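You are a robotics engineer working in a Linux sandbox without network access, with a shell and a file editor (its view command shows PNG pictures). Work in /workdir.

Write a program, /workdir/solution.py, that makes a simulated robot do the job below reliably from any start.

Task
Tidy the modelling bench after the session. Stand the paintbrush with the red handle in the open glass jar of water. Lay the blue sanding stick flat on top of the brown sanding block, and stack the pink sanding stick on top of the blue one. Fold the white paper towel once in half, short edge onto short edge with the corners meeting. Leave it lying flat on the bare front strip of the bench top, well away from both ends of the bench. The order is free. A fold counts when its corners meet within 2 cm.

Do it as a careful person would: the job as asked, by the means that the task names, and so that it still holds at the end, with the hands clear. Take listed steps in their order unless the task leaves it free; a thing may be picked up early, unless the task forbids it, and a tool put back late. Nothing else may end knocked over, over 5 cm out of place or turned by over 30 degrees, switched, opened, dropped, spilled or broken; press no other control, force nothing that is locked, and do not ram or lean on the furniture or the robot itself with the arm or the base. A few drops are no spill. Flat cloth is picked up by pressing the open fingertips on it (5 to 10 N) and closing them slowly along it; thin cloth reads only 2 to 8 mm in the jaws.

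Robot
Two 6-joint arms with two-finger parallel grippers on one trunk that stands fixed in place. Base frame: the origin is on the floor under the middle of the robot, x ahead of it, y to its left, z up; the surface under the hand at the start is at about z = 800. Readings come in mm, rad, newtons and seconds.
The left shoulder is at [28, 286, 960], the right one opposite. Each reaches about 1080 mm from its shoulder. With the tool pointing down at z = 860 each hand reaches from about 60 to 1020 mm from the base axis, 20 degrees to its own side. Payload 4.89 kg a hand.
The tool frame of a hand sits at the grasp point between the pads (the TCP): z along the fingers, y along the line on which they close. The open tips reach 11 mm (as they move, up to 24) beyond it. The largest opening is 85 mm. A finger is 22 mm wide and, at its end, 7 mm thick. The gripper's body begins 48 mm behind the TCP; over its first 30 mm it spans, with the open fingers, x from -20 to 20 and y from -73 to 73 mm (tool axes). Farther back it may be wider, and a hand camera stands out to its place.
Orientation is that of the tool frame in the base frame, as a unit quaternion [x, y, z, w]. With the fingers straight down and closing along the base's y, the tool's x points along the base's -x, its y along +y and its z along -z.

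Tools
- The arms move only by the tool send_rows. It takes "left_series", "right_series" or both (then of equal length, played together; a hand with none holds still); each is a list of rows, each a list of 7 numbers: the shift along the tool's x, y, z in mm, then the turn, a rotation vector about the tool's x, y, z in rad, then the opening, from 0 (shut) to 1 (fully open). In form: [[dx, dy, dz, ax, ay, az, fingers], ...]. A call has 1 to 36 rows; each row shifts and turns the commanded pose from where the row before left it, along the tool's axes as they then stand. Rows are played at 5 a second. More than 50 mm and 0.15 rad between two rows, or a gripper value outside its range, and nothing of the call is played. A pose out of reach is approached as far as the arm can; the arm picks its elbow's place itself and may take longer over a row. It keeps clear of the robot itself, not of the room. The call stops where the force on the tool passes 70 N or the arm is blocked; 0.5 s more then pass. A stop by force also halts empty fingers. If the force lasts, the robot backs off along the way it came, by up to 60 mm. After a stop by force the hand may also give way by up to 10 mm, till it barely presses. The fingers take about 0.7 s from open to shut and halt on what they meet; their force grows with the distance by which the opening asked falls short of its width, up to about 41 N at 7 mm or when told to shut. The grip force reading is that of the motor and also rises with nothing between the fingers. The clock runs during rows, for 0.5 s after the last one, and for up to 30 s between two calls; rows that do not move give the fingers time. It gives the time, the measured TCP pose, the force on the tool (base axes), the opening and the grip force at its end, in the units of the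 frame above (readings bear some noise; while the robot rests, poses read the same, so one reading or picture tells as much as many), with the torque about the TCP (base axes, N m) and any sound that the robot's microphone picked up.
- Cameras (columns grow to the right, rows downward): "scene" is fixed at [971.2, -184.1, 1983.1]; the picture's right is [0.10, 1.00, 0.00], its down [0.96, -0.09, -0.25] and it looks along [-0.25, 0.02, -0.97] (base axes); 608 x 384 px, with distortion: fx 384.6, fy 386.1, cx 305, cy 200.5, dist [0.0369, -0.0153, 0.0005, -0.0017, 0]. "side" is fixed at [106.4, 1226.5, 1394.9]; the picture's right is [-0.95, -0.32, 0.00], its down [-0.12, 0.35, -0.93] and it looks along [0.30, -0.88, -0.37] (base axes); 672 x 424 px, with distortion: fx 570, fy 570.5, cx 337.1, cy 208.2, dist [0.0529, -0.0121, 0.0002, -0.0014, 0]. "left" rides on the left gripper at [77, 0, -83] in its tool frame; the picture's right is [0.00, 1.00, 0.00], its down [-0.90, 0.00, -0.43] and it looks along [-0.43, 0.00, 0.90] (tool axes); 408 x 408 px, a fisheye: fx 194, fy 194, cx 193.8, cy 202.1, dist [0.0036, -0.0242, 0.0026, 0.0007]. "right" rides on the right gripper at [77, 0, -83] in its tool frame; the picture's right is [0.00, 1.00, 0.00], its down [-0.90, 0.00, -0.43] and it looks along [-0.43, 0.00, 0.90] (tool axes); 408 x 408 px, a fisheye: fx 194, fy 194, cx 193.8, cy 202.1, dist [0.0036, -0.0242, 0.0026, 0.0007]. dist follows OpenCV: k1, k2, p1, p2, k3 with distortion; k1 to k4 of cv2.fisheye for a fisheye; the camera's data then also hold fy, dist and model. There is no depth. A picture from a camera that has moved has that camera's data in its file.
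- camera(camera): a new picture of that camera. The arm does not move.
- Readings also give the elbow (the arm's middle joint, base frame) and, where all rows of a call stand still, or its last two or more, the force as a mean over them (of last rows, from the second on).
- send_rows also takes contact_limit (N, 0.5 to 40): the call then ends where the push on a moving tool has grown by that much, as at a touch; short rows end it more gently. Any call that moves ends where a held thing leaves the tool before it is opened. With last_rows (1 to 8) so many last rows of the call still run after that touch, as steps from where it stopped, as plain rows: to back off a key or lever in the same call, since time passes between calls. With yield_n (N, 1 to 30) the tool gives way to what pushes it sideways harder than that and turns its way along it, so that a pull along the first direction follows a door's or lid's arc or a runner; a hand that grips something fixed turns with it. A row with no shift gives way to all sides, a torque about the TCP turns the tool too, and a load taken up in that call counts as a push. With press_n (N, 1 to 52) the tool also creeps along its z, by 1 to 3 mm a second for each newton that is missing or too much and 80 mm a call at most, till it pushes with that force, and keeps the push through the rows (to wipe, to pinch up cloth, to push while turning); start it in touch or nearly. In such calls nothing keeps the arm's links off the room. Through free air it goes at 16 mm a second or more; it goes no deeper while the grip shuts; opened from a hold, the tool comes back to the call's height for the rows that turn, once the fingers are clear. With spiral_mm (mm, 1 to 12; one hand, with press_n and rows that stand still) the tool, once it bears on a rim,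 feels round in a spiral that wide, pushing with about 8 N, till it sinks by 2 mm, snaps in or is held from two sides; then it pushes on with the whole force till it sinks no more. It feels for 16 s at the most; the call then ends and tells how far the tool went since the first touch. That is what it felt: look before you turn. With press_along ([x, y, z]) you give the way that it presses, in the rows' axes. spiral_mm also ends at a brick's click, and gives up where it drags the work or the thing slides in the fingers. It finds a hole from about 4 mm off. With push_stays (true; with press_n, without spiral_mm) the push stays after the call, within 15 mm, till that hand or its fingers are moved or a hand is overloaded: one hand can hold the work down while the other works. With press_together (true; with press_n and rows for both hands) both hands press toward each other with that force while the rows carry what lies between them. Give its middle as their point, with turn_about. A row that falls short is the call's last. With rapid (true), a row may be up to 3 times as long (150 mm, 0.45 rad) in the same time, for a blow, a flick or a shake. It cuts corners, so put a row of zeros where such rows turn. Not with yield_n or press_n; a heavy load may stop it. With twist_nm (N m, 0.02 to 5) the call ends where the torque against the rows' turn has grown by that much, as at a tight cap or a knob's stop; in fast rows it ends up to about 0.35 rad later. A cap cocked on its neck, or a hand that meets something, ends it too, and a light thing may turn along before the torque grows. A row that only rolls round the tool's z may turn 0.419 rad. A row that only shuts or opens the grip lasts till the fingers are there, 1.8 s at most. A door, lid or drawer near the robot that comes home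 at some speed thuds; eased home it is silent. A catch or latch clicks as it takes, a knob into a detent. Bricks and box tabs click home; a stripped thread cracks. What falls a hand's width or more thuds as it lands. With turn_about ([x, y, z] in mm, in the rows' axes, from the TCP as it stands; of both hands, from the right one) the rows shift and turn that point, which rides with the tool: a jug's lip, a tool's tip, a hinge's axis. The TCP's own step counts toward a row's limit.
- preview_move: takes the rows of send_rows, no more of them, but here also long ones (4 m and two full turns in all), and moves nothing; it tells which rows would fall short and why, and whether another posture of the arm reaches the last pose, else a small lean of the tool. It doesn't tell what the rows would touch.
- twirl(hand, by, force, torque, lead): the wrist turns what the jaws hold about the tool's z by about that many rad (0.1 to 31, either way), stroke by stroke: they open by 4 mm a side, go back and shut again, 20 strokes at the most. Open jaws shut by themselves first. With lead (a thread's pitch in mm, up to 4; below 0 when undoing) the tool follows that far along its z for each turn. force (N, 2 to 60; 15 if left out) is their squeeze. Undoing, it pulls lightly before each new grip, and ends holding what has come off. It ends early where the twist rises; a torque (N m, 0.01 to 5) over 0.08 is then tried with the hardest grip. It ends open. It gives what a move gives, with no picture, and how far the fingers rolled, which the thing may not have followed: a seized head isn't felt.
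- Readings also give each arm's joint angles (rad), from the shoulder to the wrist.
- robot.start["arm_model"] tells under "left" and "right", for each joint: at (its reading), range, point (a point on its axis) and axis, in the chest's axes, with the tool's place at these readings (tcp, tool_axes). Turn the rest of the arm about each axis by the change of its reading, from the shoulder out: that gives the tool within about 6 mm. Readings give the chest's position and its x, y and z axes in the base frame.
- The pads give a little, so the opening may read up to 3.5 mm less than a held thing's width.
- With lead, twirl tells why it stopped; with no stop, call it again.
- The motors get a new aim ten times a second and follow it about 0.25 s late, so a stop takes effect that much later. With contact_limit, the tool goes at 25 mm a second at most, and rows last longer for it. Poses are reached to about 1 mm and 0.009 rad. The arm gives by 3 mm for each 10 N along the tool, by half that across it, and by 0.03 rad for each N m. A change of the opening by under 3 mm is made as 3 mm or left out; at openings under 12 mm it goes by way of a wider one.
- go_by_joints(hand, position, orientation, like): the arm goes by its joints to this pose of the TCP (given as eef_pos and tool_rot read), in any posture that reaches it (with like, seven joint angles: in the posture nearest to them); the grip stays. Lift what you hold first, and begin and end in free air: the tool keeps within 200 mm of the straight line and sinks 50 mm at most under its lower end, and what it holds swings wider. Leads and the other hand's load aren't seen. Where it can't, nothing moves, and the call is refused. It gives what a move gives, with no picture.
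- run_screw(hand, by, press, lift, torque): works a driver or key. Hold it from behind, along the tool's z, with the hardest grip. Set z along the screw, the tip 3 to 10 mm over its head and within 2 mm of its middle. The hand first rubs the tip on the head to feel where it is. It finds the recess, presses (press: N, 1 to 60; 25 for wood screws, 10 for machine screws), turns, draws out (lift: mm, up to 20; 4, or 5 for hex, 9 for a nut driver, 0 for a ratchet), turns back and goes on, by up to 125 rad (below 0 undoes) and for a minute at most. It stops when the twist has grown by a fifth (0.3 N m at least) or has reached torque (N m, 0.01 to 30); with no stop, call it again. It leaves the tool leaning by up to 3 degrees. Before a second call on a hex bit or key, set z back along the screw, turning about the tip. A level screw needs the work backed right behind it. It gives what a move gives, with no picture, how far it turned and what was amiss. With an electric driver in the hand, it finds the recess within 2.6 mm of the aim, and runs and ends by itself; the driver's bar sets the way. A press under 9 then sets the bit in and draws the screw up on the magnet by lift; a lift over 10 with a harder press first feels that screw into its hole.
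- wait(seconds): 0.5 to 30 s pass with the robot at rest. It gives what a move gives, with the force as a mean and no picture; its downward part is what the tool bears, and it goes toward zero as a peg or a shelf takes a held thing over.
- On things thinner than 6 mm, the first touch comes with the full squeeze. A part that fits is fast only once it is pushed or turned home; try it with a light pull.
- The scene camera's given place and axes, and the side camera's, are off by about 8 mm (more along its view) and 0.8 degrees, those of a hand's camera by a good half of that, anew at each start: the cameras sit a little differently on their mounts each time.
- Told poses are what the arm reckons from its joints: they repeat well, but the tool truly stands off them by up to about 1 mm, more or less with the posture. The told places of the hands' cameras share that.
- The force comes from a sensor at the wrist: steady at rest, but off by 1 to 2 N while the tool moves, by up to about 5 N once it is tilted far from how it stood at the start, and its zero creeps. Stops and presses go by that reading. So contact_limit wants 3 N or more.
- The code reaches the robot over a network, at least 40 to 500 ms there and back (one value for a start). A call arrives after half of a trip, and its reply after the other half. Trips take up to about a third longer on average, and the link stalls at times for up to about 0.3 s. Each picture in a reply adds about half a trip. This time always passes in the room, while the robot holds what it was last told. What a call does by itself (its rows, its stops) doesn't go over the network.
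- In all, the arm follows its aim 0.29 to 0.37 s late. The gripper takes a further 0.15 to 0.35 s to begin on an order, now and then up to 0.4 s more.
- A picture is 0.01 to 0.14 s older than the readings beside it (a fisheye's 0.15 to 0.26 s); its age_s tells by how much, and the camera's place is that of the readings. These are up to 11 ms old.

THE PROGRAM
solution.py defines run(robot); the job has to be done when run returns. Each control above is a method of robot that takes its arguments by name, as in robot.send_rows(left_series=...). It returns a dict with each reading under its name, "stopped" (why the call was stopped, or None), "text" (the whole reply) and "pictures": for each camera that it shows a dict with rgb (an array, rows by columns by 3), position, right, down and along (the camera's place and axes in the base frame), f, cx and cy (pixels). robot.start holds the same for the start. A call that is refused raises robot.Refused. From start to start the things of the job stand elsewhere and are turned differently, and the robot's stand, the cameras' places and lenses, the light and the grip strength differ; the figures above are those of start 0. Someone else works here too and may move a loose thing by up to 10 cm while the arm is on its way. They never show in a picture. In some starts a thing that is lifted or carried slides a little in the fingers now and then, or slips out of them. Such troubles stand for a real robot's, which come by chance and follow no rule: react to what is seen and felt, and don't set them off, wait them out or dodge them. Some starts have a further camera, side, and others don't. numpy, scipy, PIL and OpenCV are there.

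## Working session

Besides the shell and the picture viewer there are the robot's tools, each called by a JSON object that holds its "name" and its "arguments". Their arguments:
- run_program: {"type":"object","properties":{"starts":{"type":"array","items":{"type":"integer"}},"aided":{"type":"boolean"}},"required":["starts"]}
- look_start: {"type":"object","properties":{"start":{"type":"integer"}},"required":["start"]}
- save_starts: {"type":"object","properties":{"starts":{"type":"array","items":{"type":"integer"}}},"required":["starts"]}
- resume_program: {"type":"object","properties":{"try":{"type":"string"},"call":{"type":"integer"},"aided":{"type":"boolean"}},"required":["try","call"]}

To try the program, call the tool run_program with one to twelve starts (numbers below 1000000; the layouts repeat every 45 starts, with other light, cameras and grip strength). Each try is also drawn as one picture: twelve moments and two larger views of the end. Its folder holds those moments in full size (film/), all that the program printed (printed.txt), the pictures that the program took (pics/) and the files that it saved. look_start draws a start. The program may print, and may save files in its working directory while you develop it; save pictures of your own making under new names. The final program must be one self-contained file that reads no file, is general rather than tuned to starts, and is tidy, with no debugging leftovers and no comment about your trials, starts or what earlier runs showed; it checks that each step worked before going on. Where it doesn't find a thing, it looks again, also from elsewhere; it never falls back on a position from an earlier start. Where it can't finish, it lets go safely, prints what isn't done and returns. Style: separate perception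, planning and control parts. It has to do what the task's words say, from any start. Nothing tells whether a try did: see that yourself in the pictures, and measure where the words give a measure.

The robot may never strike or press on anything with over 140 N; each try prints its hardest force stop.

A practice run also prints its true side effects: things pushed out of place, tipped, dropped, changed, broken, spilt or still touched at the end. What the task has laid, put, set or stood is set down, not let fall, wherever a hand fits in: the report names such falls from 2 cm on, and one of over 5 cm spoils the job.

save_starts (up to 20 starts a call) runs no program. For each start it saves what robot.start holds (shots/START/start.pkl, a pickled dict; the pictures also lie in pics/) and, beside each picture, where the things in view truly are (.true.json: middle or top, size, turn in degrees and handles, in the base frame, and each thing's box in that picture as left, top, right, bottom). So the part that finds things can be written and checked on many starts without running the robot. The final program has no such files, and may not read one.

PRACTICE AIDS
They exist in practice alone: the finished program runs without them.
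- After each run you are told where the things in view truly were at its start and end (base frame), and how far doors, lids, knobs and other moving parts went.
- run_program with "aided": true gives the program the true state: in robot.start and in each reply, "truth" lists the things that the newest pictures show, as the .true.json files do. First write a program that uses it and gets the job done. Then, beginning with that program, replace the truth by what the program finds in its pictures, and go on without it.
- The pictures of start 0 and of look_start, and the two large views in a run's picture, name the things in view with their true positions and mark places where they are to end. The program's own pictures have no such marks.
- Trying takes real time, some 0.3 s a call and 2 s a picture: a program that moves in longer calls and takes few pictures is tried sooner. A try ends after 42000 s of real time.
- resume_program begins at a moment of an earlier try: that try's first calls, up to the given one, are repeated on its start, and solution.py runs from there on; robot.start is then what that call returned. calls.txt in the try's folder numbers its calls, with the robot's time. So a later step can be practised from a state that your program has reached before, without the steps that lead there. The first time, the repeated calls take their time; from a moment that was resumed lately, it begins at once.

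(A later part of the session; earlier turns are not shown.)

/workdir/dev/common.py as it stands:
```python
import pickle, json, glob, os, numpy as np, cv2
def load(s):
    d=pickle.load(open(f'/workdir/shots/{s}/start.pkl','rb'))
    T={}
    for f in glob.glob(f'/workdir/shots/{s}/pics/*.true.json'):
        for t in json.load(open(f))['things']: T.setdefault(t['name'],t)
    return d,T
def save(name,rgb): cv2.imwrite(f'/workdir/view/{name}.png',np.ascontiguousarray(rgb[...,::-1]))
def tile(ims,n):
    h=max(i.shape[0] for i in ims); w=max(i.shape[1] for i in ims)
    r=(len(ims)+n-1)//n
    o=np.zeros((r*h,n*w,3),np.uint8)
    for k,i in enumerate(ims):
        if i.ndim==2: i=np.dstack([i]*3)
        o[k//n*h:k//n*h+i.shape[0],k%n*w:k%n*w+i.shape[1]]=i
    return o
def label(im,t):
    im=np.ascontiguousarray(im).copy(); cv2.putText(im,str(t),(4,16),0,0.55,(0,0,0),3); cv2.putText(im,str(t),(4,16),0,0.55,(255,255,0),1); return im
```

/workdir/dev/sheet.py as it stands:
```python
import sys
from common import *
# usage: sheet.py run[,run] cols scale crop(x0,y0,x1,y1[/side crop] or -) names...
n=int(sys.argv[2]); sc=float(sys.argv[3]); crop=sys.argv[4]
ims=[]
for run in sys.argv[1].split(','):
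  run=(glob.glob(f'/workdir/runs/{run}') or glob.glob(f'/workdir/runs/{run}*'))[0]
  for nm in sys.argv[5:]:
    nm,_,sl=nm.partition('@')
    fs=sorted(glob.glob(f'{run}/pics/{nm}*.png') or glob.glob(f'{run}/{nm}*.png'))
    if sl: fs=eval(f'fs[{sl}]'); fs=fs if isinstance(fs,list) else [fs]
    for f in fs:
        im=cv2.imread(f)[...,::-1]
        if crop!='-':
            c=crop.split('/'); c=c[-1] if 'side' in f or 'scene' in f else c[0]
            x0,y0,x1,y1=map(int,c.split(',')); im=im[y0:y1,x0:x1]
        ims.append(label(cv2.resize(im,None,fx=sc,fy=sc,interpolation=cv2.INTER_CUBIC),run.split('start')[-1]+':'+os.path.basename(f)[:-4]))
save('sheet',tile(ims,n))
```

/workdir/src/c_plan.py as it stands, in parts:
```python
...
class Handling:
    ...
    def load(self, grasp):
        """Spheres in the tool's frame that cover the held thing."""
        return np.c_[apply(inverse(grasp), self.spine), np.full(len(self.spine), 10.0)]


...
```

{"name": "run_program", "arguments": {"starts": [0,1,2,26], "aided": true}}

```text
start 0: the program ran to its end; ended at 178 s after 110 calls; force stops 0; side effects: none; picture: runs/008_start0/film.png
truly, at the start (base frame, mm): wide brush middle [520.0, -399.0, 804.0], turned 165.0 degrees; rinse jar middle [661.0, -426.0, 837.0], turned -100.0 degrees; medium sanding stick middle [467.0, 245.0, 804.0], turned 130.0 degrees; coarse sanding block middle [967.0, -163.0, 817.0], turned -157.0 degrees; fine sanding stick middle [528.0, 447.0, 804.0], turned 157.0 degrees; paper towel middle [570.0, 0.0, 801.0], its own corners [[436.0, -86.0, 803.0], [714.0, -69.0, 804.0], [705.0, 86.0, 800.0], [426.0, 69.0, 803.0]], 100% lying open; bench front top [545.0, -50.0, 800.0], turned -90.0 degrees; booth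 fan switch middle [804.0, -536.0, 831.0], turned to -13.0 degrees (shut -13.0, open 13.0); booth light switch middle [804.0, -564.0, 831.0], turned to -13.0 degrees (shut -13.0, open 13.0); round brush middle [801.0, -444.0, 804.0], turned 4.0 degrees; fine brush middle [810.0, -477.0, 804.0], turned 7.0 degrees; display base middle [780.0, -325.0, 810.0], turned -90.0 degrees; twin booster model middle [803.0, 47.0, 818.0], turned -126.0 degrees; unpainted model wing middle [750.0, 375.0, 802.0], turned -95.0 degrees; black clamp handle middle [825.0, 305.0, 807.0], turned to -0.0 degrees (shut 0.0, open 40.0); spring clamp middle [837.0, 317.0, 807.0], turned -52.0 degrees
truly, at the end (base frame, mm): wide brush middle [687.0, -426.0, 883.0], turned 176.0 degrees; rinse jar middle [661.0, -426.0, 837.0], turned -100.0 degrees; medium sanding stick middle [968.0, -163.0, 836.0], turned -157.0 degrees; coarse sanding block middle [967.0, -163.0, 817.0], turned -157.0 degrees; fine sanding stick middle [968.0, -163.0, 844.0], turned 23.0 degrees; paper towel middle [570.0, 0.0, 801.0], its own corners [[436.0, -86.0, 803.0], [714.0, -69.0, 804.0], [705.0, 86.0, 800.0], [426.0, 69.0, 803.0]], 100% lying open; bench front top [545.0, -50.0, 800.0], turned -90.0 degrees; paint shaker plug middle [550.0, 803.0, 880.0], turned 0.0 degrees; vice screw bar middle [395.0, -840.0, 846.0], turned to 0.0 degrees (shut 0.0, open 200.0); vice jaw middle [482.0, -840.0, 850.0], slid to 0.0 (shut 0.0, open 80.0); paint shaker cord middle [666.0, 704.0, 807.0]; stirring stick middle [715.0, 470.0, 801.0], turned -87.0 degrees; reflector lamp plug middle [665.0, 803.0, 880.0], turned 0.0 degrees
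truly, parts that move: booth fan switch turns from -13 (shut) to 13 (open) degrees: -13 at the start, -13 to -13 on the way, -13 at the end; booth light switch turns from -13 (shut) to 13 (open) degrees: -13 at the start, -13 to -13 on the way, -13 at the end; black clamp handle turns from 0 (shut) to 40 (open) degrees: -0 at the start, -0 to -0 on the way, -0 at the end; daylight lamp switch turns from -13 (shut) to 13 (open) degrees: 13 at the start, 13 to 13 on the way, 13 at the end; vice screw bar turns from 0 (shut) to 200 (open) degrees: 0 at the start, 0 to 0 on the way, 0 at the end; vice jaw slides from 0 (shut) to 80 (open) mm: 0 at the start, 0 to 0 on the way, 0 at the end; shaker switch turns from -13 (shut) to 13 (open) degrees: -13 at the start, -13 to -13 on the way, -13 at the end
blue r direct 0.30 0
touch 0.6 width 15.6
set down True -0.7 [-0.9  0.4  0. ]
pink l relay 0.00 0
touch 0.8 width 16.1
set down True 1.4 [ 0. -1.  0.]
pink r direct 0.30 0
touch 0.7 width 16.1
set down True -0.5 [0. 0. 0.]
brush r direct 0.00 0.30 -117
touch 0.4 width 6.0
dip True -4.9
real 664 cpu 2

start 1: the program ran to its end; ended at 174 s after 107 calls; force stops 0; side effects: none; picture: runs/008_start1/film.png
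truly, at the start (base frame, mm): wide brush middle [714.0, -342.0, 804.0], turned 94.0 degrees; rinse jar middle [583.0, -463.0, 837.0], turned -12.0 degrees; medium sanding stick middle [500.0, 365.0, 804.0], turned -144.0 degrees; coarse sanding block middle [893.0, -247.0, 817.0], turned 168.0 degrees; fine sanding stick middle [665.0, 289.0, 804.0], turned -149.0 degrees; paper towel middle [620.0, -50.0, 801.0], its own corners [[486.0, -136.0, 803.0], [764.0, -119.0, 804.0], [755.0, 36.0, 800.0], [476.0, 19.0, 803.0]], 100% lying open; bench front top [595.0, -100.0, 800.0], turned -90.0 degrees; display base middle [830.0, -375.0, 810.0], turned -90.0 degrees
truly, at the end (base frame, mm): wide brush middle [608.0, -464.0, 883.0], turned 177.0 degrees; rinse jar middle [583.0, -463.0, 837.0], turned -12.0 degrees; medium sanding stick middle [894.0, -247.0, 836.0], turned 168.0 degrees; coarse sanding block middle [890.0, -247.0, 817.0], turned 168.0 degrees; fine sanding stick middle [893.0, -248.0, 844.0], turned 168.0 degrees; paper towel middle [616.0, -53.0, 800.0], its own corners [[479.0, -135.0, 803.0], [758.0, -126.0, 803.0], [753.0, 29.0, 800.0], [474.0, 20.0, 803.0]], 100% lying open; bench front top [595.0, -100.0, 800.0], turned -90.0 degrees; paint shaker plug middle [600.0, 753.0, 880.0], turned 0.0 degrees; reflector lamp plug middle [715.0, 753.0, 880.0], turned 0.0 degrees; paint shaker cord middle [716.0, 654.0, 807.0]; vice screw bar middle [445.0, -890.0, 846.0], turned to 0.0 degrees (shut 0.0, open 200.0)
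truly, parts that move: black clamp handle turns from 0 (shut) to 40 (open) degrees: -0 at the start, -0 to -0 on the way, -0 at the end; booth fan switch turns from -13 (shut) to 13 (open) degrees: -13 at the start, -13 to -13 on the way, -13 at the end; booth light switch turns from -13 (shut) to 13 (open) degrees: -13 at the start, -13 to -13 on the way, -13 at the end; shaker switch turns from -13 (shut) to 13 (open) degrees: -13 at the start, -13 to -13 on the way, -13 at the end; vice jaw slides from 0 (shut) to 80 (open) mm: 0 at the start, 0 to 0 on the way, 0 at the end; vice screw bar turns from 0 (shut) to 200 (open) degrees: 0 at the start, 0 to 0 on the way, 0 at the end
blue r direct 0.15 0
touch 0.1 width 15.9
TROUBLE stopped in row 21 (right hand): the held thing left the tool; the commanded pose is now the measured one
blue r direct 0.00 0
touch -5.1 width 16.5
set down True 4.9 [-1.2  0.8  0. ]
pink r direct -0.30 0
touch 0.1 width 15.9
set down True -0.8 [1.  0.2 0. ]
brush r direct 0.00 0.30 -117
touch 0.2 width 6.1
dip True -5.9
real 659 cpu 2

start 2: the program ran to its end; ended at 141 s after 88 calls; force stops 0; side effects: none; picture: runs/008_start2/film.png
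truly, at the start (base frame, mm): wide brush middle [471.0, -525.0, 804.0], turned 105.0 degrees; rinse jar middle [505.0, -261.0, 837.0], turned 9.0 degrees; medium sanding stick middle [540.0, 305.0, 804.0], turned -174.0 degrees; coarse sanding block middle [769.0, -172.0, 817.0], turned -15.0 degrees; fine sanding stick middle [336.0, 405.0, 804.0], turned 120.0 degrees; paper towel middle [470.0, -50.0, 801.0], its own corners [[336.0, -136.0, 803.0], [614.0, -119.0, 804.0], [605.0, 36.0, 800.0], [326.0, 19.0, 803.0]], 100% lying open; bench front top [445.0, -100.0, 800.0], turned -90.0 degrees; display base middle [680.0, -375.0, 810.0], turned -90.0 degrees; round brush middle [701.0, -494.0, 804.0], turned 4.0 degrees; fine brush middle [710.0, -527.0, 804.0], turned 7.0 degrees; booth light switch middle [703.0, -614.0, 831.0], turned to -13.0 degrees (shut -13.0, open 13.0); thinner cap middle [985.0, -455.0, 918.0], turned -80.0 degrees; cement brush cap middle [975.0, -375.0, 831.0], turned -98.0 degrees; twin booster model middle [703.0, -4.0, 818.0], turned -126.0 degrees
truly, at the end (base frame, mm): wide brush middle [529.0, -254.0, 883.0], turned -161.0 degrees; rinse jar middle [505.0, -261.0, 837.0], turned 9.0 degrees; medium sanding stick middle [768.0, -173.0, 836.0], turned -15.0 degrees; coarse sanding block middle [769.0, -172.0, 817.0], turned -15.0 degrees; fine sanding stick middle [767.0, -173.0, 844.0], turned -15.0 degrees; paper towel middle [470.0, -50.0, 801.0], its own corners [[336.0, -136.0, 803.0], [614.0, -119.0, 804.0], [605.0, 36.0, 800.0], [326.0, 19.0, 803.0]], 100% lying open; bench front top [445.0, -100.0, 800.0], turned -90.0 degrees; paint shaker plug middle [450.0, 753.0, 880.0], turned 0.0 degrees; reflector lamp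 plug middle [565.0, 753.0, 880.0], turned 0.0 degrees; paint shaker cord middle [566.0, 654.0, 807.0]; stirring stick middle [615.0, 420.0, 801.0], turned -87.0 degrees; shaker switch middle [698.0, 516.0, 832.0], turned to -13.0 degrees (shut -13.0, open 13.0); reflector lamp cord middle [608.0, 709.0, 809.0]; coarse sanding stick middle [675.0, 470.0, 804.0], turned -93.0 degrees; booth fan switch middle [703.0, -586.0, 831.0], turned to -13.0 degrees (shut -13.0, open 13.0); round brush middle [701.0, -494.0, 804.0], turned 4.0 degrees
truly, parts that move: booth light switch turns from -13 (shut) to 13 (open) degrees: -13 at the start, -13 to -13 on the way, -13 at the end; black clamp handle turns from 0 (shut) to 40 (open) degrees: -0 at the start, -0 to -0 on the way, -0 at the end; booth fan switch turns from -13 (shut) to 13 (open) degrees: -13 at the start, -13 to -13 on the way, -13 at the end; shaker switch turns from -13 (shut) to 13 (open) degrees: -13 at the start, -13 to -13 on the way, -13 at the end; shaker jar holder turns from -50 (shut) to 50 (open) degrees: 0 at the start, 0 to 0 on the way, 0 at the end; vice jaw slides from 0 (shut) to 80 (open) mm: 0 at the start, 0 to 0 on the way, 0 at the end
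blue r direct 0.00 0
touch 0.6 width 15.5
set down True 0.2 [-0.7 -1.2  0. ]
pink r direct 0.15 0
touch 0.4 width 15.5
set down True -0.2 [-1.  -0.3  0. ]
brush r direct 0.00 0.30 -117
touch 0.5 width 6.1
dip True -5.5
real 533 cpu 2

start 26: the program ran to its end; ended at 218 s after 109 calls; force stops 0; side effects: none; picture: runs/008_start26/film.png
truly, at the start (base frame, mm): wide brush middle [285.0, -489.0, 804.0], turned -85.0 degrees; rinse jar middle [372.0, -360.0, 837.0], turned 38.0 degrees; medium sanding stick middle [300.0, 397.0, 804.0], turned 61.0 degrees; coarse sanding block middle [827.0, -101.0, 817.0], turned -172.0 degrees; fine sanding stick middle [510.0, 265.0, 804.0], turned 118.0 degrees; paper towel middle [420.0, 0.0, 801.0], its own corners [[286.0, -86.0, 803.0], [564.0, -69.0, 804.0], [555.0, 86.0, 800.0], [276.0, 69.0, 803.0]], 100% lying open; bench front top [395.0, -50.0, 800.0], turned -90.0 degrees; round brush middle [651.0, -444.0, 804.0], turned 4.0 degrees; booth fan switch middle [654.0, -536.0, 831.0], turned to -13.0 degrees (shut -13.0, open 13.0); display base middle [630.0, -325.0, 810.0], turned -90.0 degrees; fine brush middle [660.0, -477.0, 804.0], turned 7.0 degrees; booth light switch middle [654.0, -564.0, 831.0], turned to -13.0 degrees (shut -13.0, open 13.0); thinner cap middle [935.0, -405.0, 918.0], turned -80.0 degrees; twin booster model middle [653.0, 47.0, 818.0], turned -126.0 degrees; thinner bottle middle [935.0, -405.0, 861.0], turned -80.0 degrees; cement brush cap middle [925.0, -325.0, 831.0], turned -98.0 degrees
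truly, at the end (base frame, mm): wide brush middle [377.0, -338.0, 883.0], turned -101.0 degrees; rinse jar middle [371.0, -363.0, 837.0], turned 38.0 degrees; medium sanding stick middle [829.0, -100.0, 836.0], turned -172.0 degrees; coarse sanding block middle [827.0, -101.0, 817.0], turned -172.0 degrees; fine sanding stick middle [830.0, -99.0, 844.0], turned 8.0 degrees; paper towel middle [420.0, 0.0, 801.0], its own corners [[286.0, -86.0, 803.0], [564.0, -69.0, 804.0], [555.0, 86.0, 800.0], [276.0, 69.0, 803.0]], 100% lying open; bench front top [395.0, -50.0, 800.0], turned -90.0 degrees; stirring stick middle [565.0, 470.0, 801.0], turned -87.0 degrees; shaker switch middle [648.0, 566.0, 832.0], turned to -13.0 degrees (shut -13.0, open 13.0); coarse sanding stick middle [625.0, 520.0, 804.0], turned -93.0 degrees; booth fan switch middle [654.0, -536.0, 831.0], turned to -13.0 degrees (shut -13.0, open 13.0); unpainted model wing middle [600.0, 375.0, 802.0], turned -95.0 degrees; fine brush middle [660.0, -477.0, 804.0], turned 7.0 degrees; round brush middle [651.0, -444.0, 804.0], turned 4.0 degrees; shaker jar holder middle [715.0, 600.0, 872.0], turned to 0.0 degrees (shut -50.0, open 50.0); vice jaw middle [332.0, -840.0, 850.0], slid to 0.0 (shut 0.0, open 80.0)
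truly, parts that move: booth fan switch turns from -13 (shut) to 13 (open) degrees: -13 at the start, -13 to -13 on the way, -13 at the end; booth light switch turns from -13 (shut) to 13 (open) degrees: -13 at the start, -13 to -13 on the way, -13 at the end; black clamp handle turns from 0 (shut) to 40 (open) degrees: -0 at the start, -0 to -0 on the way, -0 at the end; shaker switch turns from -13 (shut) to 13 (open) degrees: -13 at the start, -13 to -13 on the way, -13 at the end; vice jaw slides from 0 (shut) to 80 (open) mm: 0 at the start, 0 to 0 on the way, 0 at the end; daylight lamp switch turns from -13 (shut) to 13 (open) degrees: 13 at the start, 13 to 13 on the way, 13 at the end; shaker jar holder turns from -50 (shut) to 50 (open) degrees: 0 at the start, 0 to 0 on the way, 0 at the end; vice screw bar turns from 0 (shut) to 200 (open) degrees: 0 at the start, 0 to 0 on the way, 0 at the end
blue l direct 0.45 0
touch 0.4 width 16.5
set down True -1.2 [-1.1 -0.9  0. ]
pink l direct 0.30 0
touch 0.5 width 16.5
set down True -1.0 [2.1 0.7 0. ]
brush r relay 0.00 -0.30 -118
touch 0.2 width 7.3
set down True -0.9 [0. 1. 0.]
brush r direct 0.00 0.30 -117
touch 0.2 width 5.9
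dip True -4.7
real 779 cpu 2
```

View /workdir/runs/008_start1/film.png

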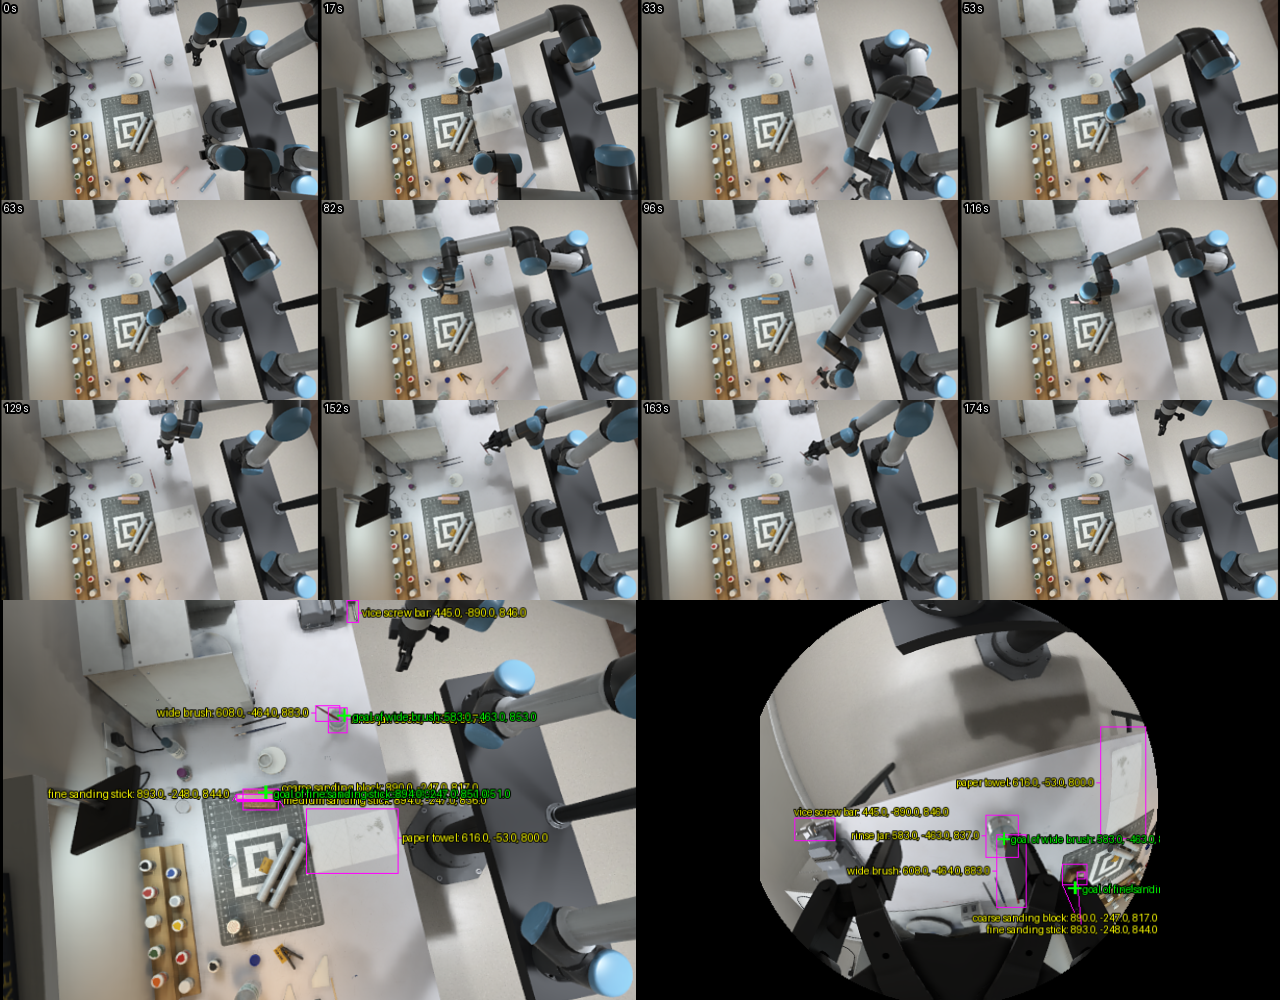

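```bash
cd /workdir
cat > dev/showlog.py <<'E'
import sys,pickle,glob,numpy as np
L=pickle.load(open(glob.glob(f'/workdir/runs/{sys.argv[1]}*')[0]+'/log.pkl','rb'))
a,b=int(sys.argv[2]),int(sys.argv[3]); hs=sys.argv[4] if len(sys.argv)>4 else 'lr'; key=sys.argv[5] if len(sys.argv)>5 else None
for i,(n,kw,r) in enumerate(L):
    if not a<=i<=b: continue
    if n=='camera':
        print(i,kw['camera'],[ {k:v for k,v in t.items() if k not in('size','name')} for t in r.get('truth',[]) if key and key in t['name']])
    else:
        print(i,{k[:5]:len(v) if isinstance(v,list) else v for k,v in kw.items()},r['time_s'],*[f"{h[0]}{np.round(r[h+'_eef_pos'],1).tolist()} F{np.round(r[h+'_wrist_force'],1).tolist()} w{r[h+'_grip_width']} g{r[h+'_grasp_force']}" for h in('left','right') if h[0] in hs],(r.get('stopped') or '')[:70], r.get('sound',''))
E
python3 dev/showlog.py 008_start1 20 58 r medium; cat runs/008_start1/printed.txt | head -20; grep -n -i "thud\|sound" runs/008_start1/calls.txt | head
```

```text
20 {'right': 3} 37.6 r[497.6, 363.0, 830.6] F[0.6, 0.3, -0.2] w43.5 g0.1  
21 {'right': 6, 'conta': 3.5} 39.5 r[497.3, 363.1, 822.9] F[0.0, -0.3, 1.1] w43.5 g0.1 stopped in row 6 (right hand): the force on the tool changed by as muc 
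22 {'right': 1} 40.6 r[497.2, 362.8, 825.9] F[-0.2, 0.0, -0.5] w43.5 g0.0  
23 {'right': 8} 44.1 r[497.3, 363.3, 825.6] F[0.4, -0.1, -0.4] w15.9 g18.8  
24 {'right': 1} 45.1 r[497.3, 363.3, 825.6] F[0.4, -0.2, -0.3] w15.9 g19.1  
25 {'right': 5} 47.0 r[497.5, 363.0, 855.8] F[0.2, 0.0, -0.6] w15.9 g18.8  
26 right [{'centre': [499.0, 366.0, 834.0], 'yaw': -144.0, 'tilt': 0, 'foot_top_z': [830.0, 838.0]}]
27 {'right': 27} 52.9 r[784.6, -83.9, 916.5] F[0.3, -0.2, -0.2] w8.7 g0.1 stopped in row 21 (right hand): the held thing left the tool; the comm 
28 left [{'centre': [752.0, -57.0, 827.0], 'yaw': -176.0, 'tilt': 161, 'foot_top_z': [800.0, 854.0]}]
29 {'left_': 1} 54.5 r[784.8, -83.7, 916.8] F[0.7, -0.3, -0.2] w10.7 g0.0  
30 right [{'centre': [752.0, -57.0, 827.0], 'yaw': -176.0, 'tilt': 161, 'foot_top_z': [800.0, 854.0]}]
31 {'right': 1} 56.0 r[784.8, -83.9, 919.7] F[0.6, -0.4, -0.7] w10.7 g0.0  
32 left [{'centre': [752.0, -57.0, 827.0], 'yaw': -176.0, 'tilt': 161, 'foot_top_z': [800.0, 854.0]}]
33 right [{'centre': [752.0, -57.0, 827.0], 'yaw': -176.0, 'tilt': 161, 'foot_top_z': [800.0, 854.0]}]
34 scene [{'centre': [752.0, -57.0, 827.0], 'yaw': -176.0, 'tilt': 161, 'foot_top_z': [800.0, 854.0]}]
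35 {'right': 25} 63.5 r[751.6, -57.0, 922.1] F[-0.1, -0.5, -0.7] w53.9 g0.1  
36 right [{'centre': [752.0, -57.0, 827.0], 'yaw': -176.0, 'tilt': 161, 'foot_top_z': [800.0, 854.0]}]
37 {'right': 5} 65.8 r[752.5, -56.9, 866.9] F[-0.8, 0.1, 0.4] w45.5 g0.1  
38 right [{'centre': [752.0, -57.0, 827.0], 'yaw': -176.0, 'tilt': 161, 'foot_top_z': [800.0, 854.0]}]
39 {'right': 3} 67.7 r[751.5, -56.4, 852.6] F[0.0, -0.3, 0.1] w45.5 g0.1  
40 {'right': 6, 'conta': 3.5} 69.8 r[751.6, -56.5, 839.3] F[0.0, -0.5, 0.2] w45.5 g0.1  
41 {'right': 1} 70.9 r[752.8, -56.7, 841.7] F[-0.2, -0.1, -0.3] w45.5 g0.1  
42 {'right': 8} 74.6 r[751.9, -56.9, 842.2] F[0.3, 0.3, -0.2] w16.5 g18.3  
43 {'right': 1} 75.7 r[751.9, -56.9, 842.2] F[-0.2, -0.1, 0.0] w16.5 g18.7  
44 {'right': 5} 77.6 r[751.8, -56.9, 871.8] F[-0.2, 0.1, -1.2] w16.5 g18.4  
45 right [{'centre': [752.0, -56.0, 857.0], 'yaw': -177.0, 'tilt': 161, 'foot_top_z': [830.0, 883.0]}]
46 {'right': 15} 81.9 r[920.5, -292.0, 905.8] F[-0.5, -0.1, -0.3] w15.9 g18.5  
47 right [{'centre': [920.0, -290.0, 891.0], 'yaw': 169.0, 'tilt': 161, 'foot_top_z': [864.0, 917.0]}]
48 {'right': 6} 84.4 r[893.5, -248.4, 871.8] F[-0.2, -0.4, -0.1] w15.9 g18.4  
49 right [{'centre': [893.0, -247.0, 856.0], 'yaw': 168.0, 'tilt': 162, 'foot_top_z': [830.0, 882.0]}]
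50 {'right': 4} 86.5 r[893.8, -248.6, 856.8] F[1.1, -0.6, 4.1] w15.9 g17.8  
51 {'right': 5, 'conta': 3.5} 87.9 r[894.1, -248.5, 855.8] F[-0.3, 0.0, 0.7] w15.9 g17.3 stopped in row 3 (right hand): the force on the tool changed by as muc 
52 {'right': 1} 89.3 r[893.1, -248.3, 855.9] F[-0.4, -0.1, 0.0] w33.9 g0.1  
53 {'right': 5} 91.2 r[893.2, -248.3, 925.7] F[0.2, -0.2, -0.8] w60.0 g0.0  
54 right [{'centre': [894.0, -248.0, 836.0], 'yaw': 168.0, 'tilt': 180, 'foot_top_z': [832.0, 840.0]}]
55 {'right': 15} 95.7 r[658.2, 285.2, 902.1] F[0.9, 0.1, -0.9] w53.9 g0.1  
56 right [{'centre': [894.0, -248.0, 836.0], 'yaw': 168.0, 'tilt': 180, 'foot_top_z': [832.0, 840.0]}]
57 {'right': 5} 98.0 r[659.6, 285.0, 846.8] F[1.2, 0.4, 0.4] w44.1 g0.0  
58 right [{'centre': [894.0, -248.0, 836.0], 'yaw': 168.0, 'tilt': 180, 'foot_top_z': [832.0, 840.0]}]
blue r direct 0.15 0
touch 0.1 width 15.9
TROUBLE stopped in row 21 (right hand): the held thing left the tool; the commanded pose is now the measured one
blue r direct 0.00 0
touch -5.1 width 16.5
set down True 4.9 [-1.2  0.8  0. ]
pink r direct -0.30 0
touch 0.1 width 15.9
set down True -0.8 [1.  0.2 0. ]
brush r direct 0.00 0.30 -117
touch 0.2 width 6.1
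dip True -5.9
real 659 cpu 2
```

```bash
cd /workdir/dev; ls ../runs/008_start1/pics/*_right.png | wc -l; python3 sheet.py 008_start1 4 1 - '*_right@8:24'
```

```text
33
```

View /workdir/view/sheet.png

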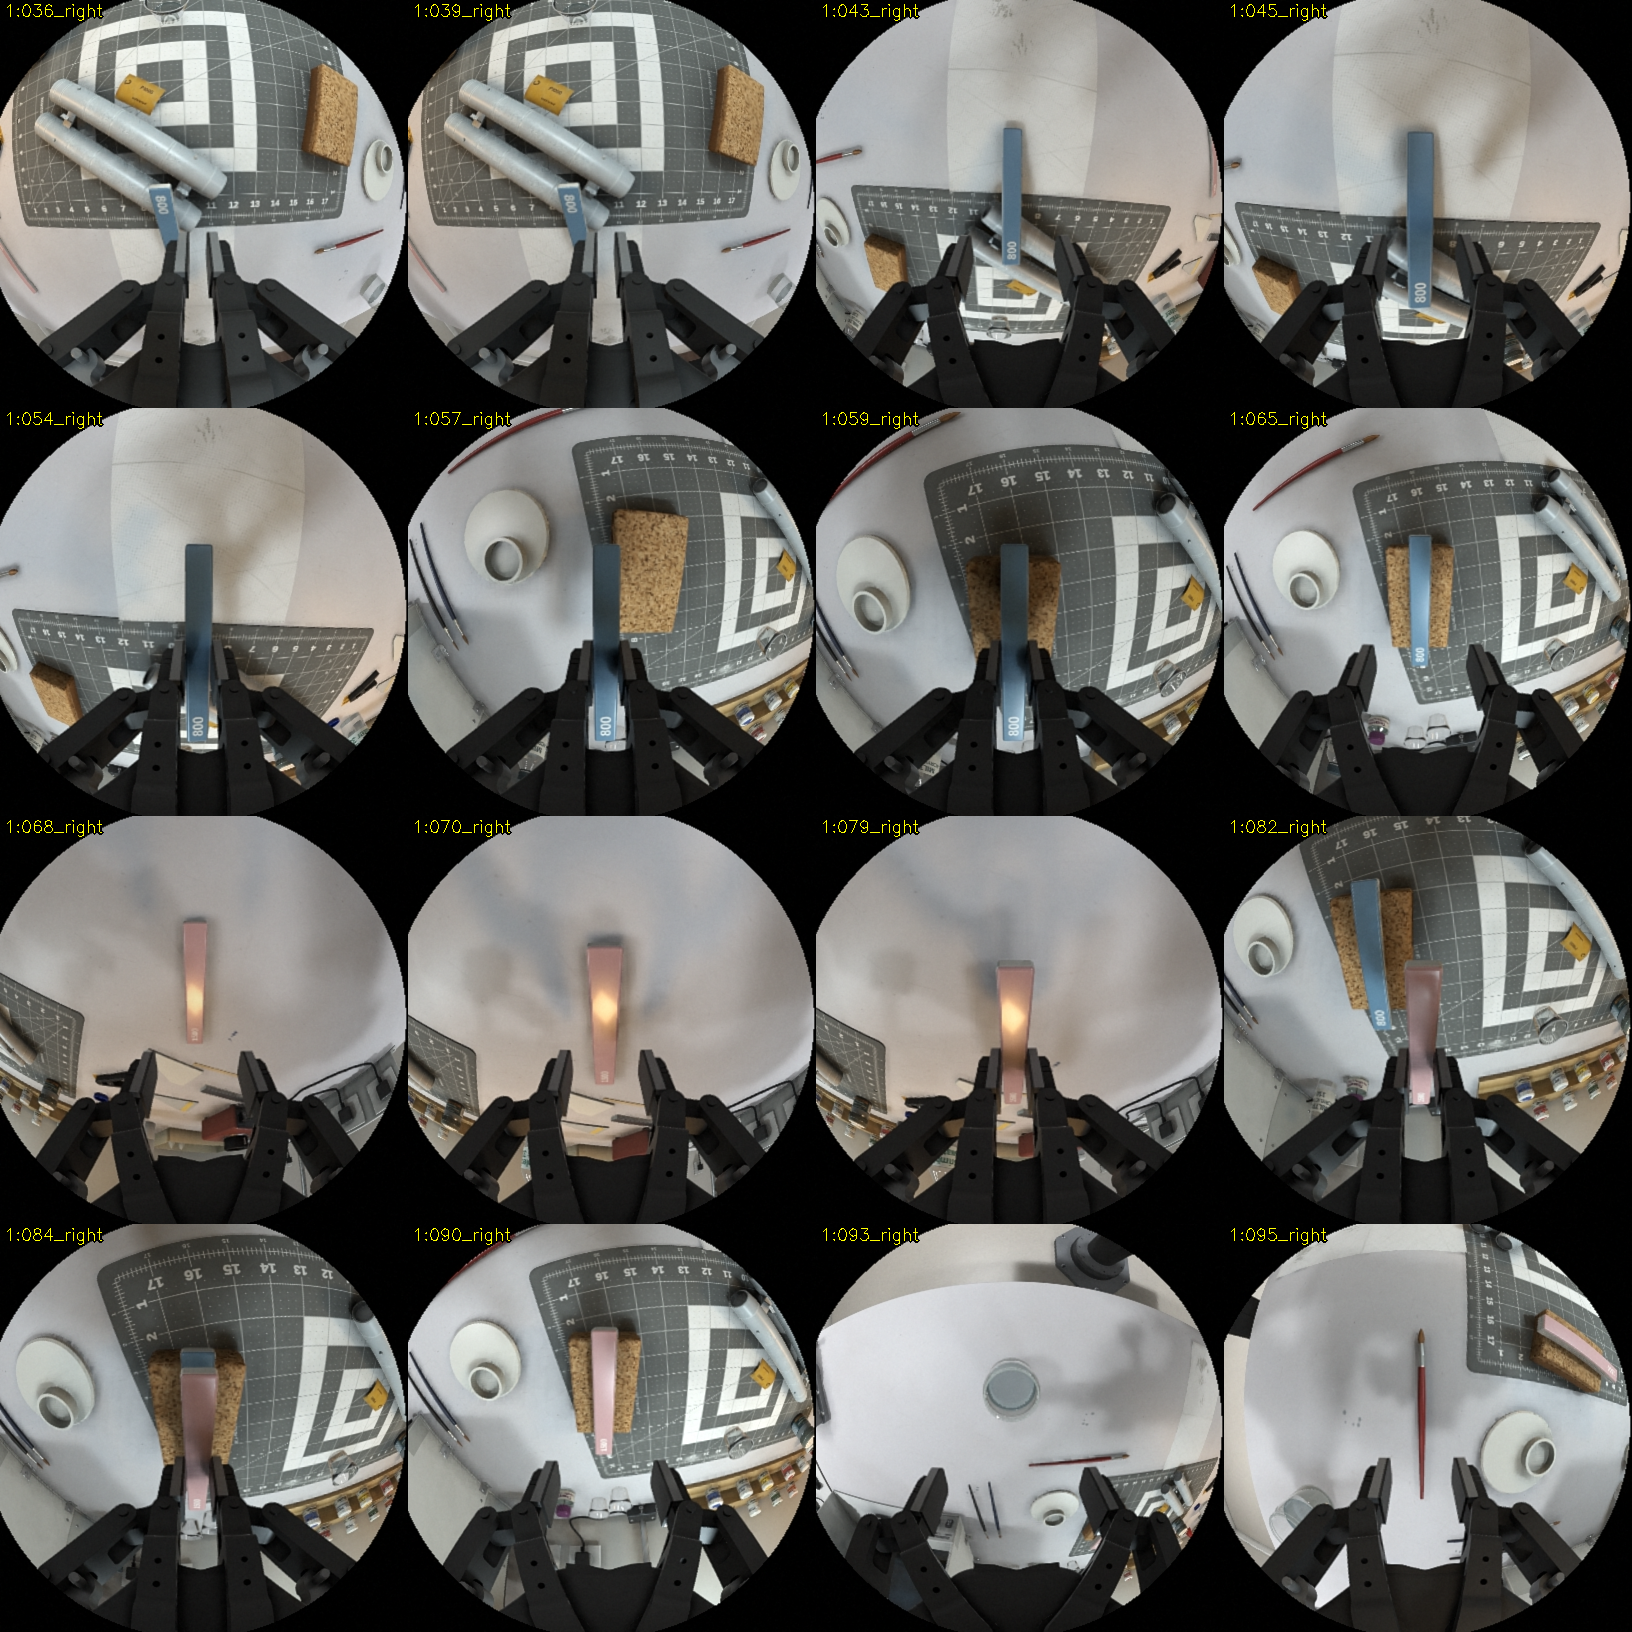

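```bash
cd /workdir/dev; python3 sheet.py 008_start1 4 1 - '*_right@24:' ; python3 showlog.py 008_start1 88 110 r 'wide brush' | cut -c1-210; sed -n 1,6p ../runs/008_start1/calls.txt; ls ../runs/008_start1/film
```

```text
88 {'right': 21} 152.4 r[602.0, -465.1, 1035.5] F[5.0, -1.6, 0.5] w6.1 g28.3  
89 right [{'centre': [614.0, -465.0, 999.0], 'yaw': 177.0, 'tilt': 72, 'foot_top_z': [909.0, 1089.0]}]
90 scene [{'centre': [614.0, -465.0, 999.0], 'yaw': 177.0, 'tilt': 72, 'foot_top_z': [909.0, 1089.0]}]
91 {'right': 2} 154.4 r[602.9, -463.8, 1013.6] F[4.2, -1.5, 0.9] w6.1 g28.8  
92 right [{'centre': [615.0, -464.0, 977.0], 'yaw': 176.0, 'tilt': 72, 'foot_top_z': [887.0, 1067.0]}]
93 {'right': 3} 156.4 r[603.2, -463.9, 995.2] F[4.4, -1.6, 1.3] w6.1 g28.8  
94 {'right': 7} 158.7 r[591.5, -463.9, 948.5] F[4.6, -1.6, 0.5] w6.1 g28.6  
95 right [{'centre': [603.0, -464.0, 912.0], 'yaw': 177.0, 'tilt': 70, 'foot_top_z': [823.0, 1001.0]}]
96 {'right': 5} 161.0 r[596.0, -463.5, 932.8] F[3.9, -1.4, 0.1] w6.1 g28.7  
97 {'right': 4, 'conta': 3} 162.7 r[596.6, -463.3, 927.1] F[3.7, -1.5, 0.2] w6.1 g28.7 stopped in row 4 (right hand): the force on the tool changed by as muc 
98 right [{'centre': [606.0, -463.0, 890.0], 'yaw': 176.0, 'tilt': 67, 'foot_top_z': [803.0, 977.0]}]
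99 {'right': 2} 164.9 r[596.5, -463.3, 927.5] F[3.7, -1.3, 0.1] w20.0 g0.1  
100 right [{'centre': [608.0, -464.0, 883.0], 'yaw': 177.0, 'tilt': 58, 'foot_top_z': [802.0, 965.0]}]
101 {'right': 6} 167.4 r[558.2, -460.2, 959.5] F[3.9, -1.2, -0.1] w20.0 g0.0  
102 {'right': 4} 169.1 r[558.3, -460.3, 1010.0] F[3.9, -1.4, 0.3] w69.9 g0.0  
103 right [{'centre': [608.0, -464.0, 883.0], 'yaw': 177.0, 'tilt': 58, 'foot_top_z': [802.0, 965.0]}]
104 scene [{'centre': [608.0, -464.0, 883.0], 'yaw': 177.0, 'tilt': 58, 'foot_top_z': [802.0, 965.0]}]
105 {'right': 9} 172.6 r[399.3, -519.3, 1070.5] F[-0.1, -0.1, -0.4] w69.9 g0.0  
106 right [{'centre': [608.0, -464.0, 883.0], 'yaw': 177.0, 'tilt': 58, 'foot_top_z': [802.0, 965.0]}]
107 scene [{'centre': [608.0, -464.0, 883.0], 'yaw': 177.0, 'tilt': 58, 'foot_top_z': [802.0, 965.0]}]
1 3.0 s send_rows
2 3.3 s camera
3 3.7 s camera
4 8.2 s send_rows
5 8.5 s camera
6 8.9 s camera
00_0s.png
01_17s.png
02_33s.png
03_53s.png
04_63s.png
05_82s.png
06_96s.png
07_116s.png
08_129s.png
09_152s.png
10_163s.png
11_174s.png
```

View /workdir/view/sheet.png

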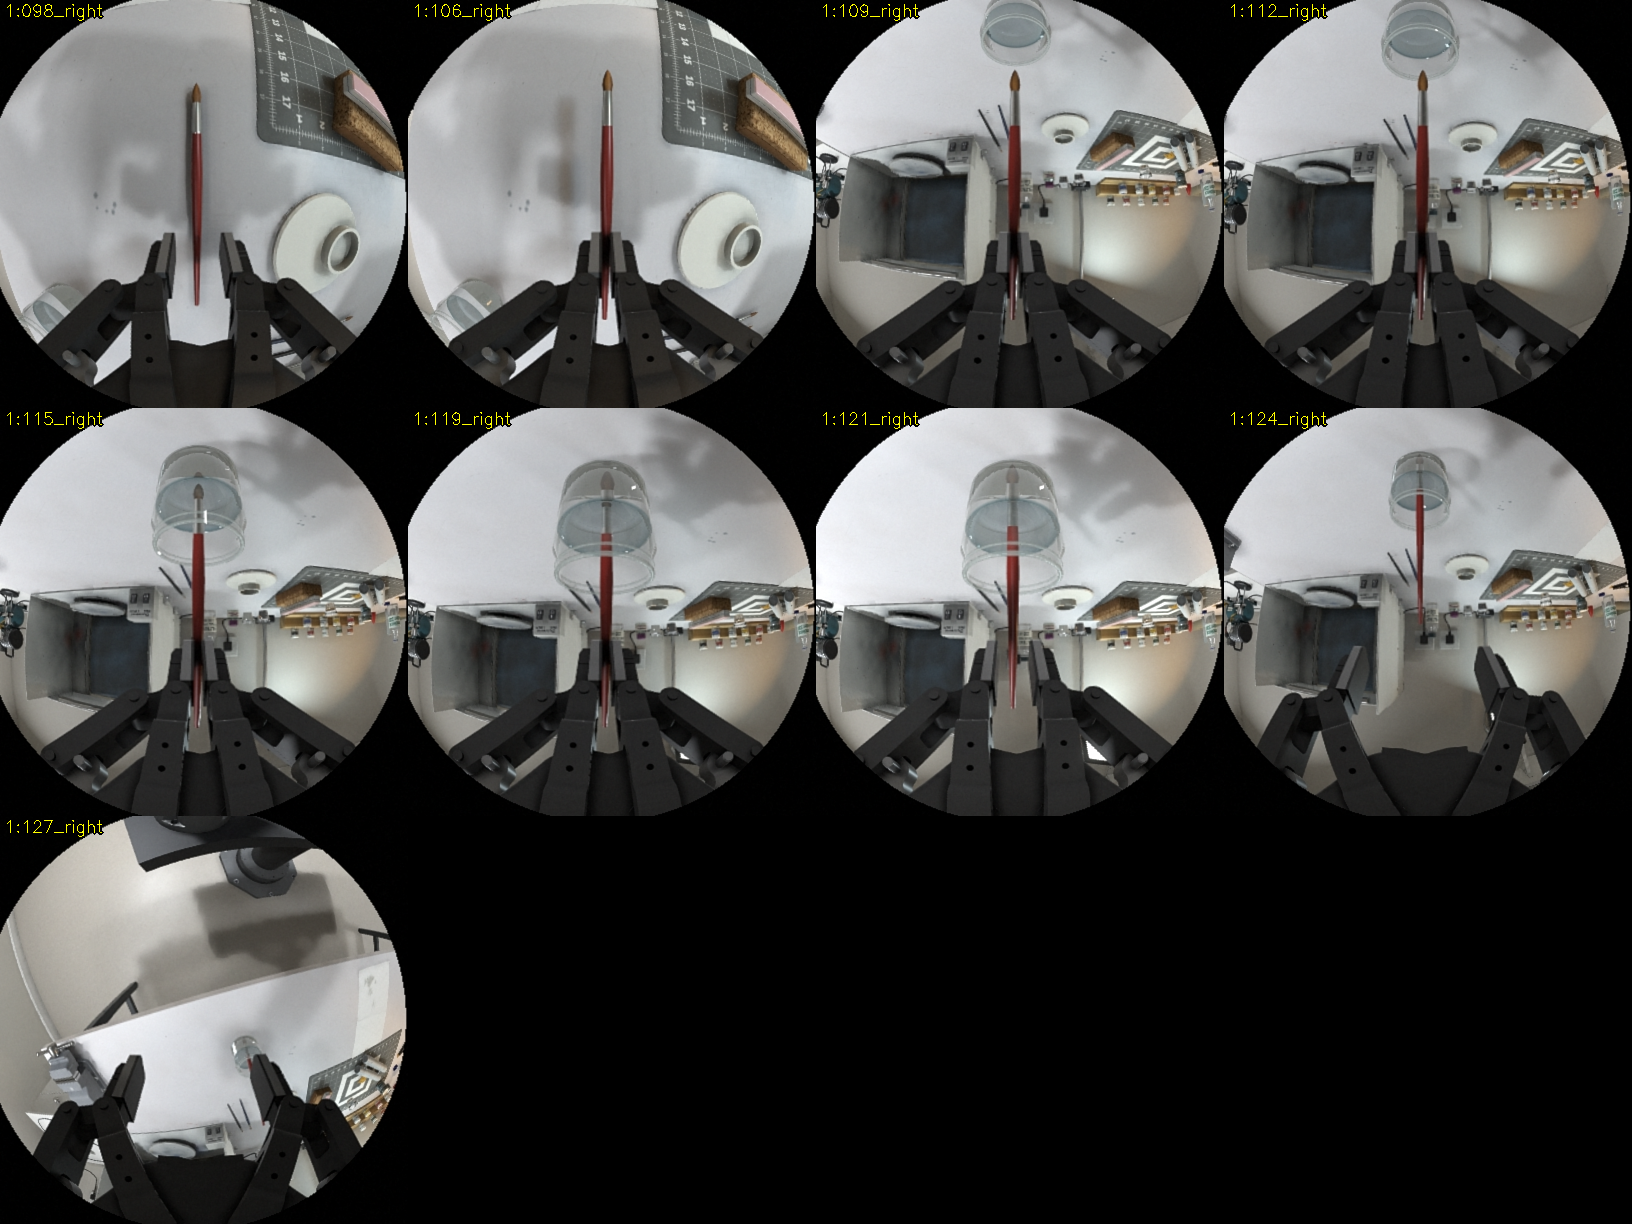

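```bash
cd /workdir; for r in runs/006*; do echo $r; cat $r/printed.txt | cut -c1-200; done; python3 dev/showlog.py 008_start26 62 109 r 'rinse' | cut -c1-150 | grep -v "right':" | awk '{print $1,$2,$4,$5,$6}' | tr '\n' ';'
```

```text
runs/006_start0
variant {'W': 52, 'side': 16, 'F': 8, 'pitch': 0.7, 'dir': 1, 'err': 0}
  >> pinched [[-82, -36, 3], [144, -20, 1], [133, 135, 0], [-93, 119, 3]] top 823.0 open 0.84 gaps 227.0 227.0 1.6 1.6
  >> lifted [[-63, -37, 14], [-54, -30, 15], [-66, 124, 18], [-73, 116, 10]] top 950.0 open 0.08 gaps 11.0 13.0 1.6 1.6
  >> laid [[-43, -35, 5], [-40, -28, 0], [-45, 127, 0], [-55, 119, 4]] top 824.0 open 0.48 gaps 9.0 13.0 1.6 1.6
  >> end [[-43, -35, 4], [-41, -28, 0], [-45, 127, 0], [-55, 120, 4]] top 811.0 open 0.5 gaps 8.0 13.0 60.1 60.1
real 416.7961275577545
runs/006_start3
variant {'W': 52, 'side': 16, 'F': 8, 'pitch': 0.01, 'dir': 1, 'err': 3}
  >> pinched [[-83, -35, 3], [142, -22, 1], [135, 133, 0], [-93, 120, 3]] top 813.0 open 0.85 gaps 225.0 228.0 1.9 1.9
  >> lifted [[-64, -35, 10], [-48, -31, 19], [-64, 123, 18], [-73, 119, 6]] top 941.0 open 0.07 gaps 19.0 16.0 1.9 1.9
  >> laid [[-44, -34, 4], [-27, -31, 0], [-37, 124, 0], [-55, 121, 3]] top 820.0 open 0.46 gaps 18.0 18.0 1.9 1.9
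  >> end [[-44, -33, 4], [-27, -31, 0], [-37, 124, 0], [-55, 121, 3]] top 819.0 open 0.48 gaps 18.0 18.0 60.1 59.5
real 484.3294851779938
runs/006_start6
variant {'W': 52, 'side': 16, 'F': 8, 'pitch': 0.7, 'dir': -1, 'err': -3}
  >> pinched [[-81, -37, 3], [144, -20, 1], [134, 135, 0], [-94, 117, 3]] top 813.0 open 0.84 gaps 226.0 229.0 2.0 2.0
  >> lifted [[110, -27, 19], [128, -21, 13], [108, 132, 13], [101, 127, 14]] top 939.0 open 0.07 gaps 20.0 9.0 2.0 2.0
  >> laid [[87, -26, 0], [96, -20, 0], [85, 134, 0], [85, 129, 0]] top 817.0 open 0.43 gaps 11.0 5.0 2.0 2.0
  >> end [[87, -26, 0], [94, -21, 0], [84, 134, 1], [84, 129, 0]] top 811.0 open 0.45 gaps 9.0 5.0 60.4 60.0
real 485.7710528373718
runs/006_start9
variant {'W': 60, 'side': 22, 'F': 8, 'pitch': 0.7, 'dir': 1, 'err': 6}
  >> pinched [[-80, -34, 3], [138, -21, 1], [130, 133, 0], [-89, 120, 3]] top 824.0 open 0.81 gaps 218.0 219.0 1.6 1.6
  >> lifted [[-63, -34, 7], [-43, -34, 25], [-57, 120, 21], [-76, 120, 7]] top 947.0 open 0.08 gaps 27.0 24.0 1.6 1.6
  >> laid [[-41, -33, 3], [-20, -31, 0], [-31, 124, 0], [-51, 122, 3]] top 826.0 open 0.51 gaps 21.0 20.0 1.6 1.6
  >> end [[-38, -33, 3], [-20, -31, 0], [-31, 124, 0], [-48, 122, 3]] top 808.0 open 0.53 gaps 18.0 17.0 60.1 60.1
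real 490.5626721382141
63 right [372.0, -360.0, 837.0],;70 right [372.0, -360.0, 837.0],;76 right [372.0, -360.0, 837.0],;78 right [372.0, -360.0, 837.0],;80 right [372.0, -360.0, 837.0],;82 right [372.0, -360.0, 837.0],;89 right [372.0, -360.0, 837.0],;91 right [372.0, -360.0, 837.0],;92 scene [372.0, -360.0, 837.0],;94 right [372.0, -360.0, 837.0],;97 right [372.0, -360.0, 837.0],;100 right [371.0, -363.0, 837.0],;102 right [371.0, -363.0, 837.0],;105 right [371.0, -363.0, 837.0],;106 scene [371.0, -363.0, 837.0],;108 right [371.0, -363.0, 837.0],;109 scene [371.0, -363.0, 837.0],;
```

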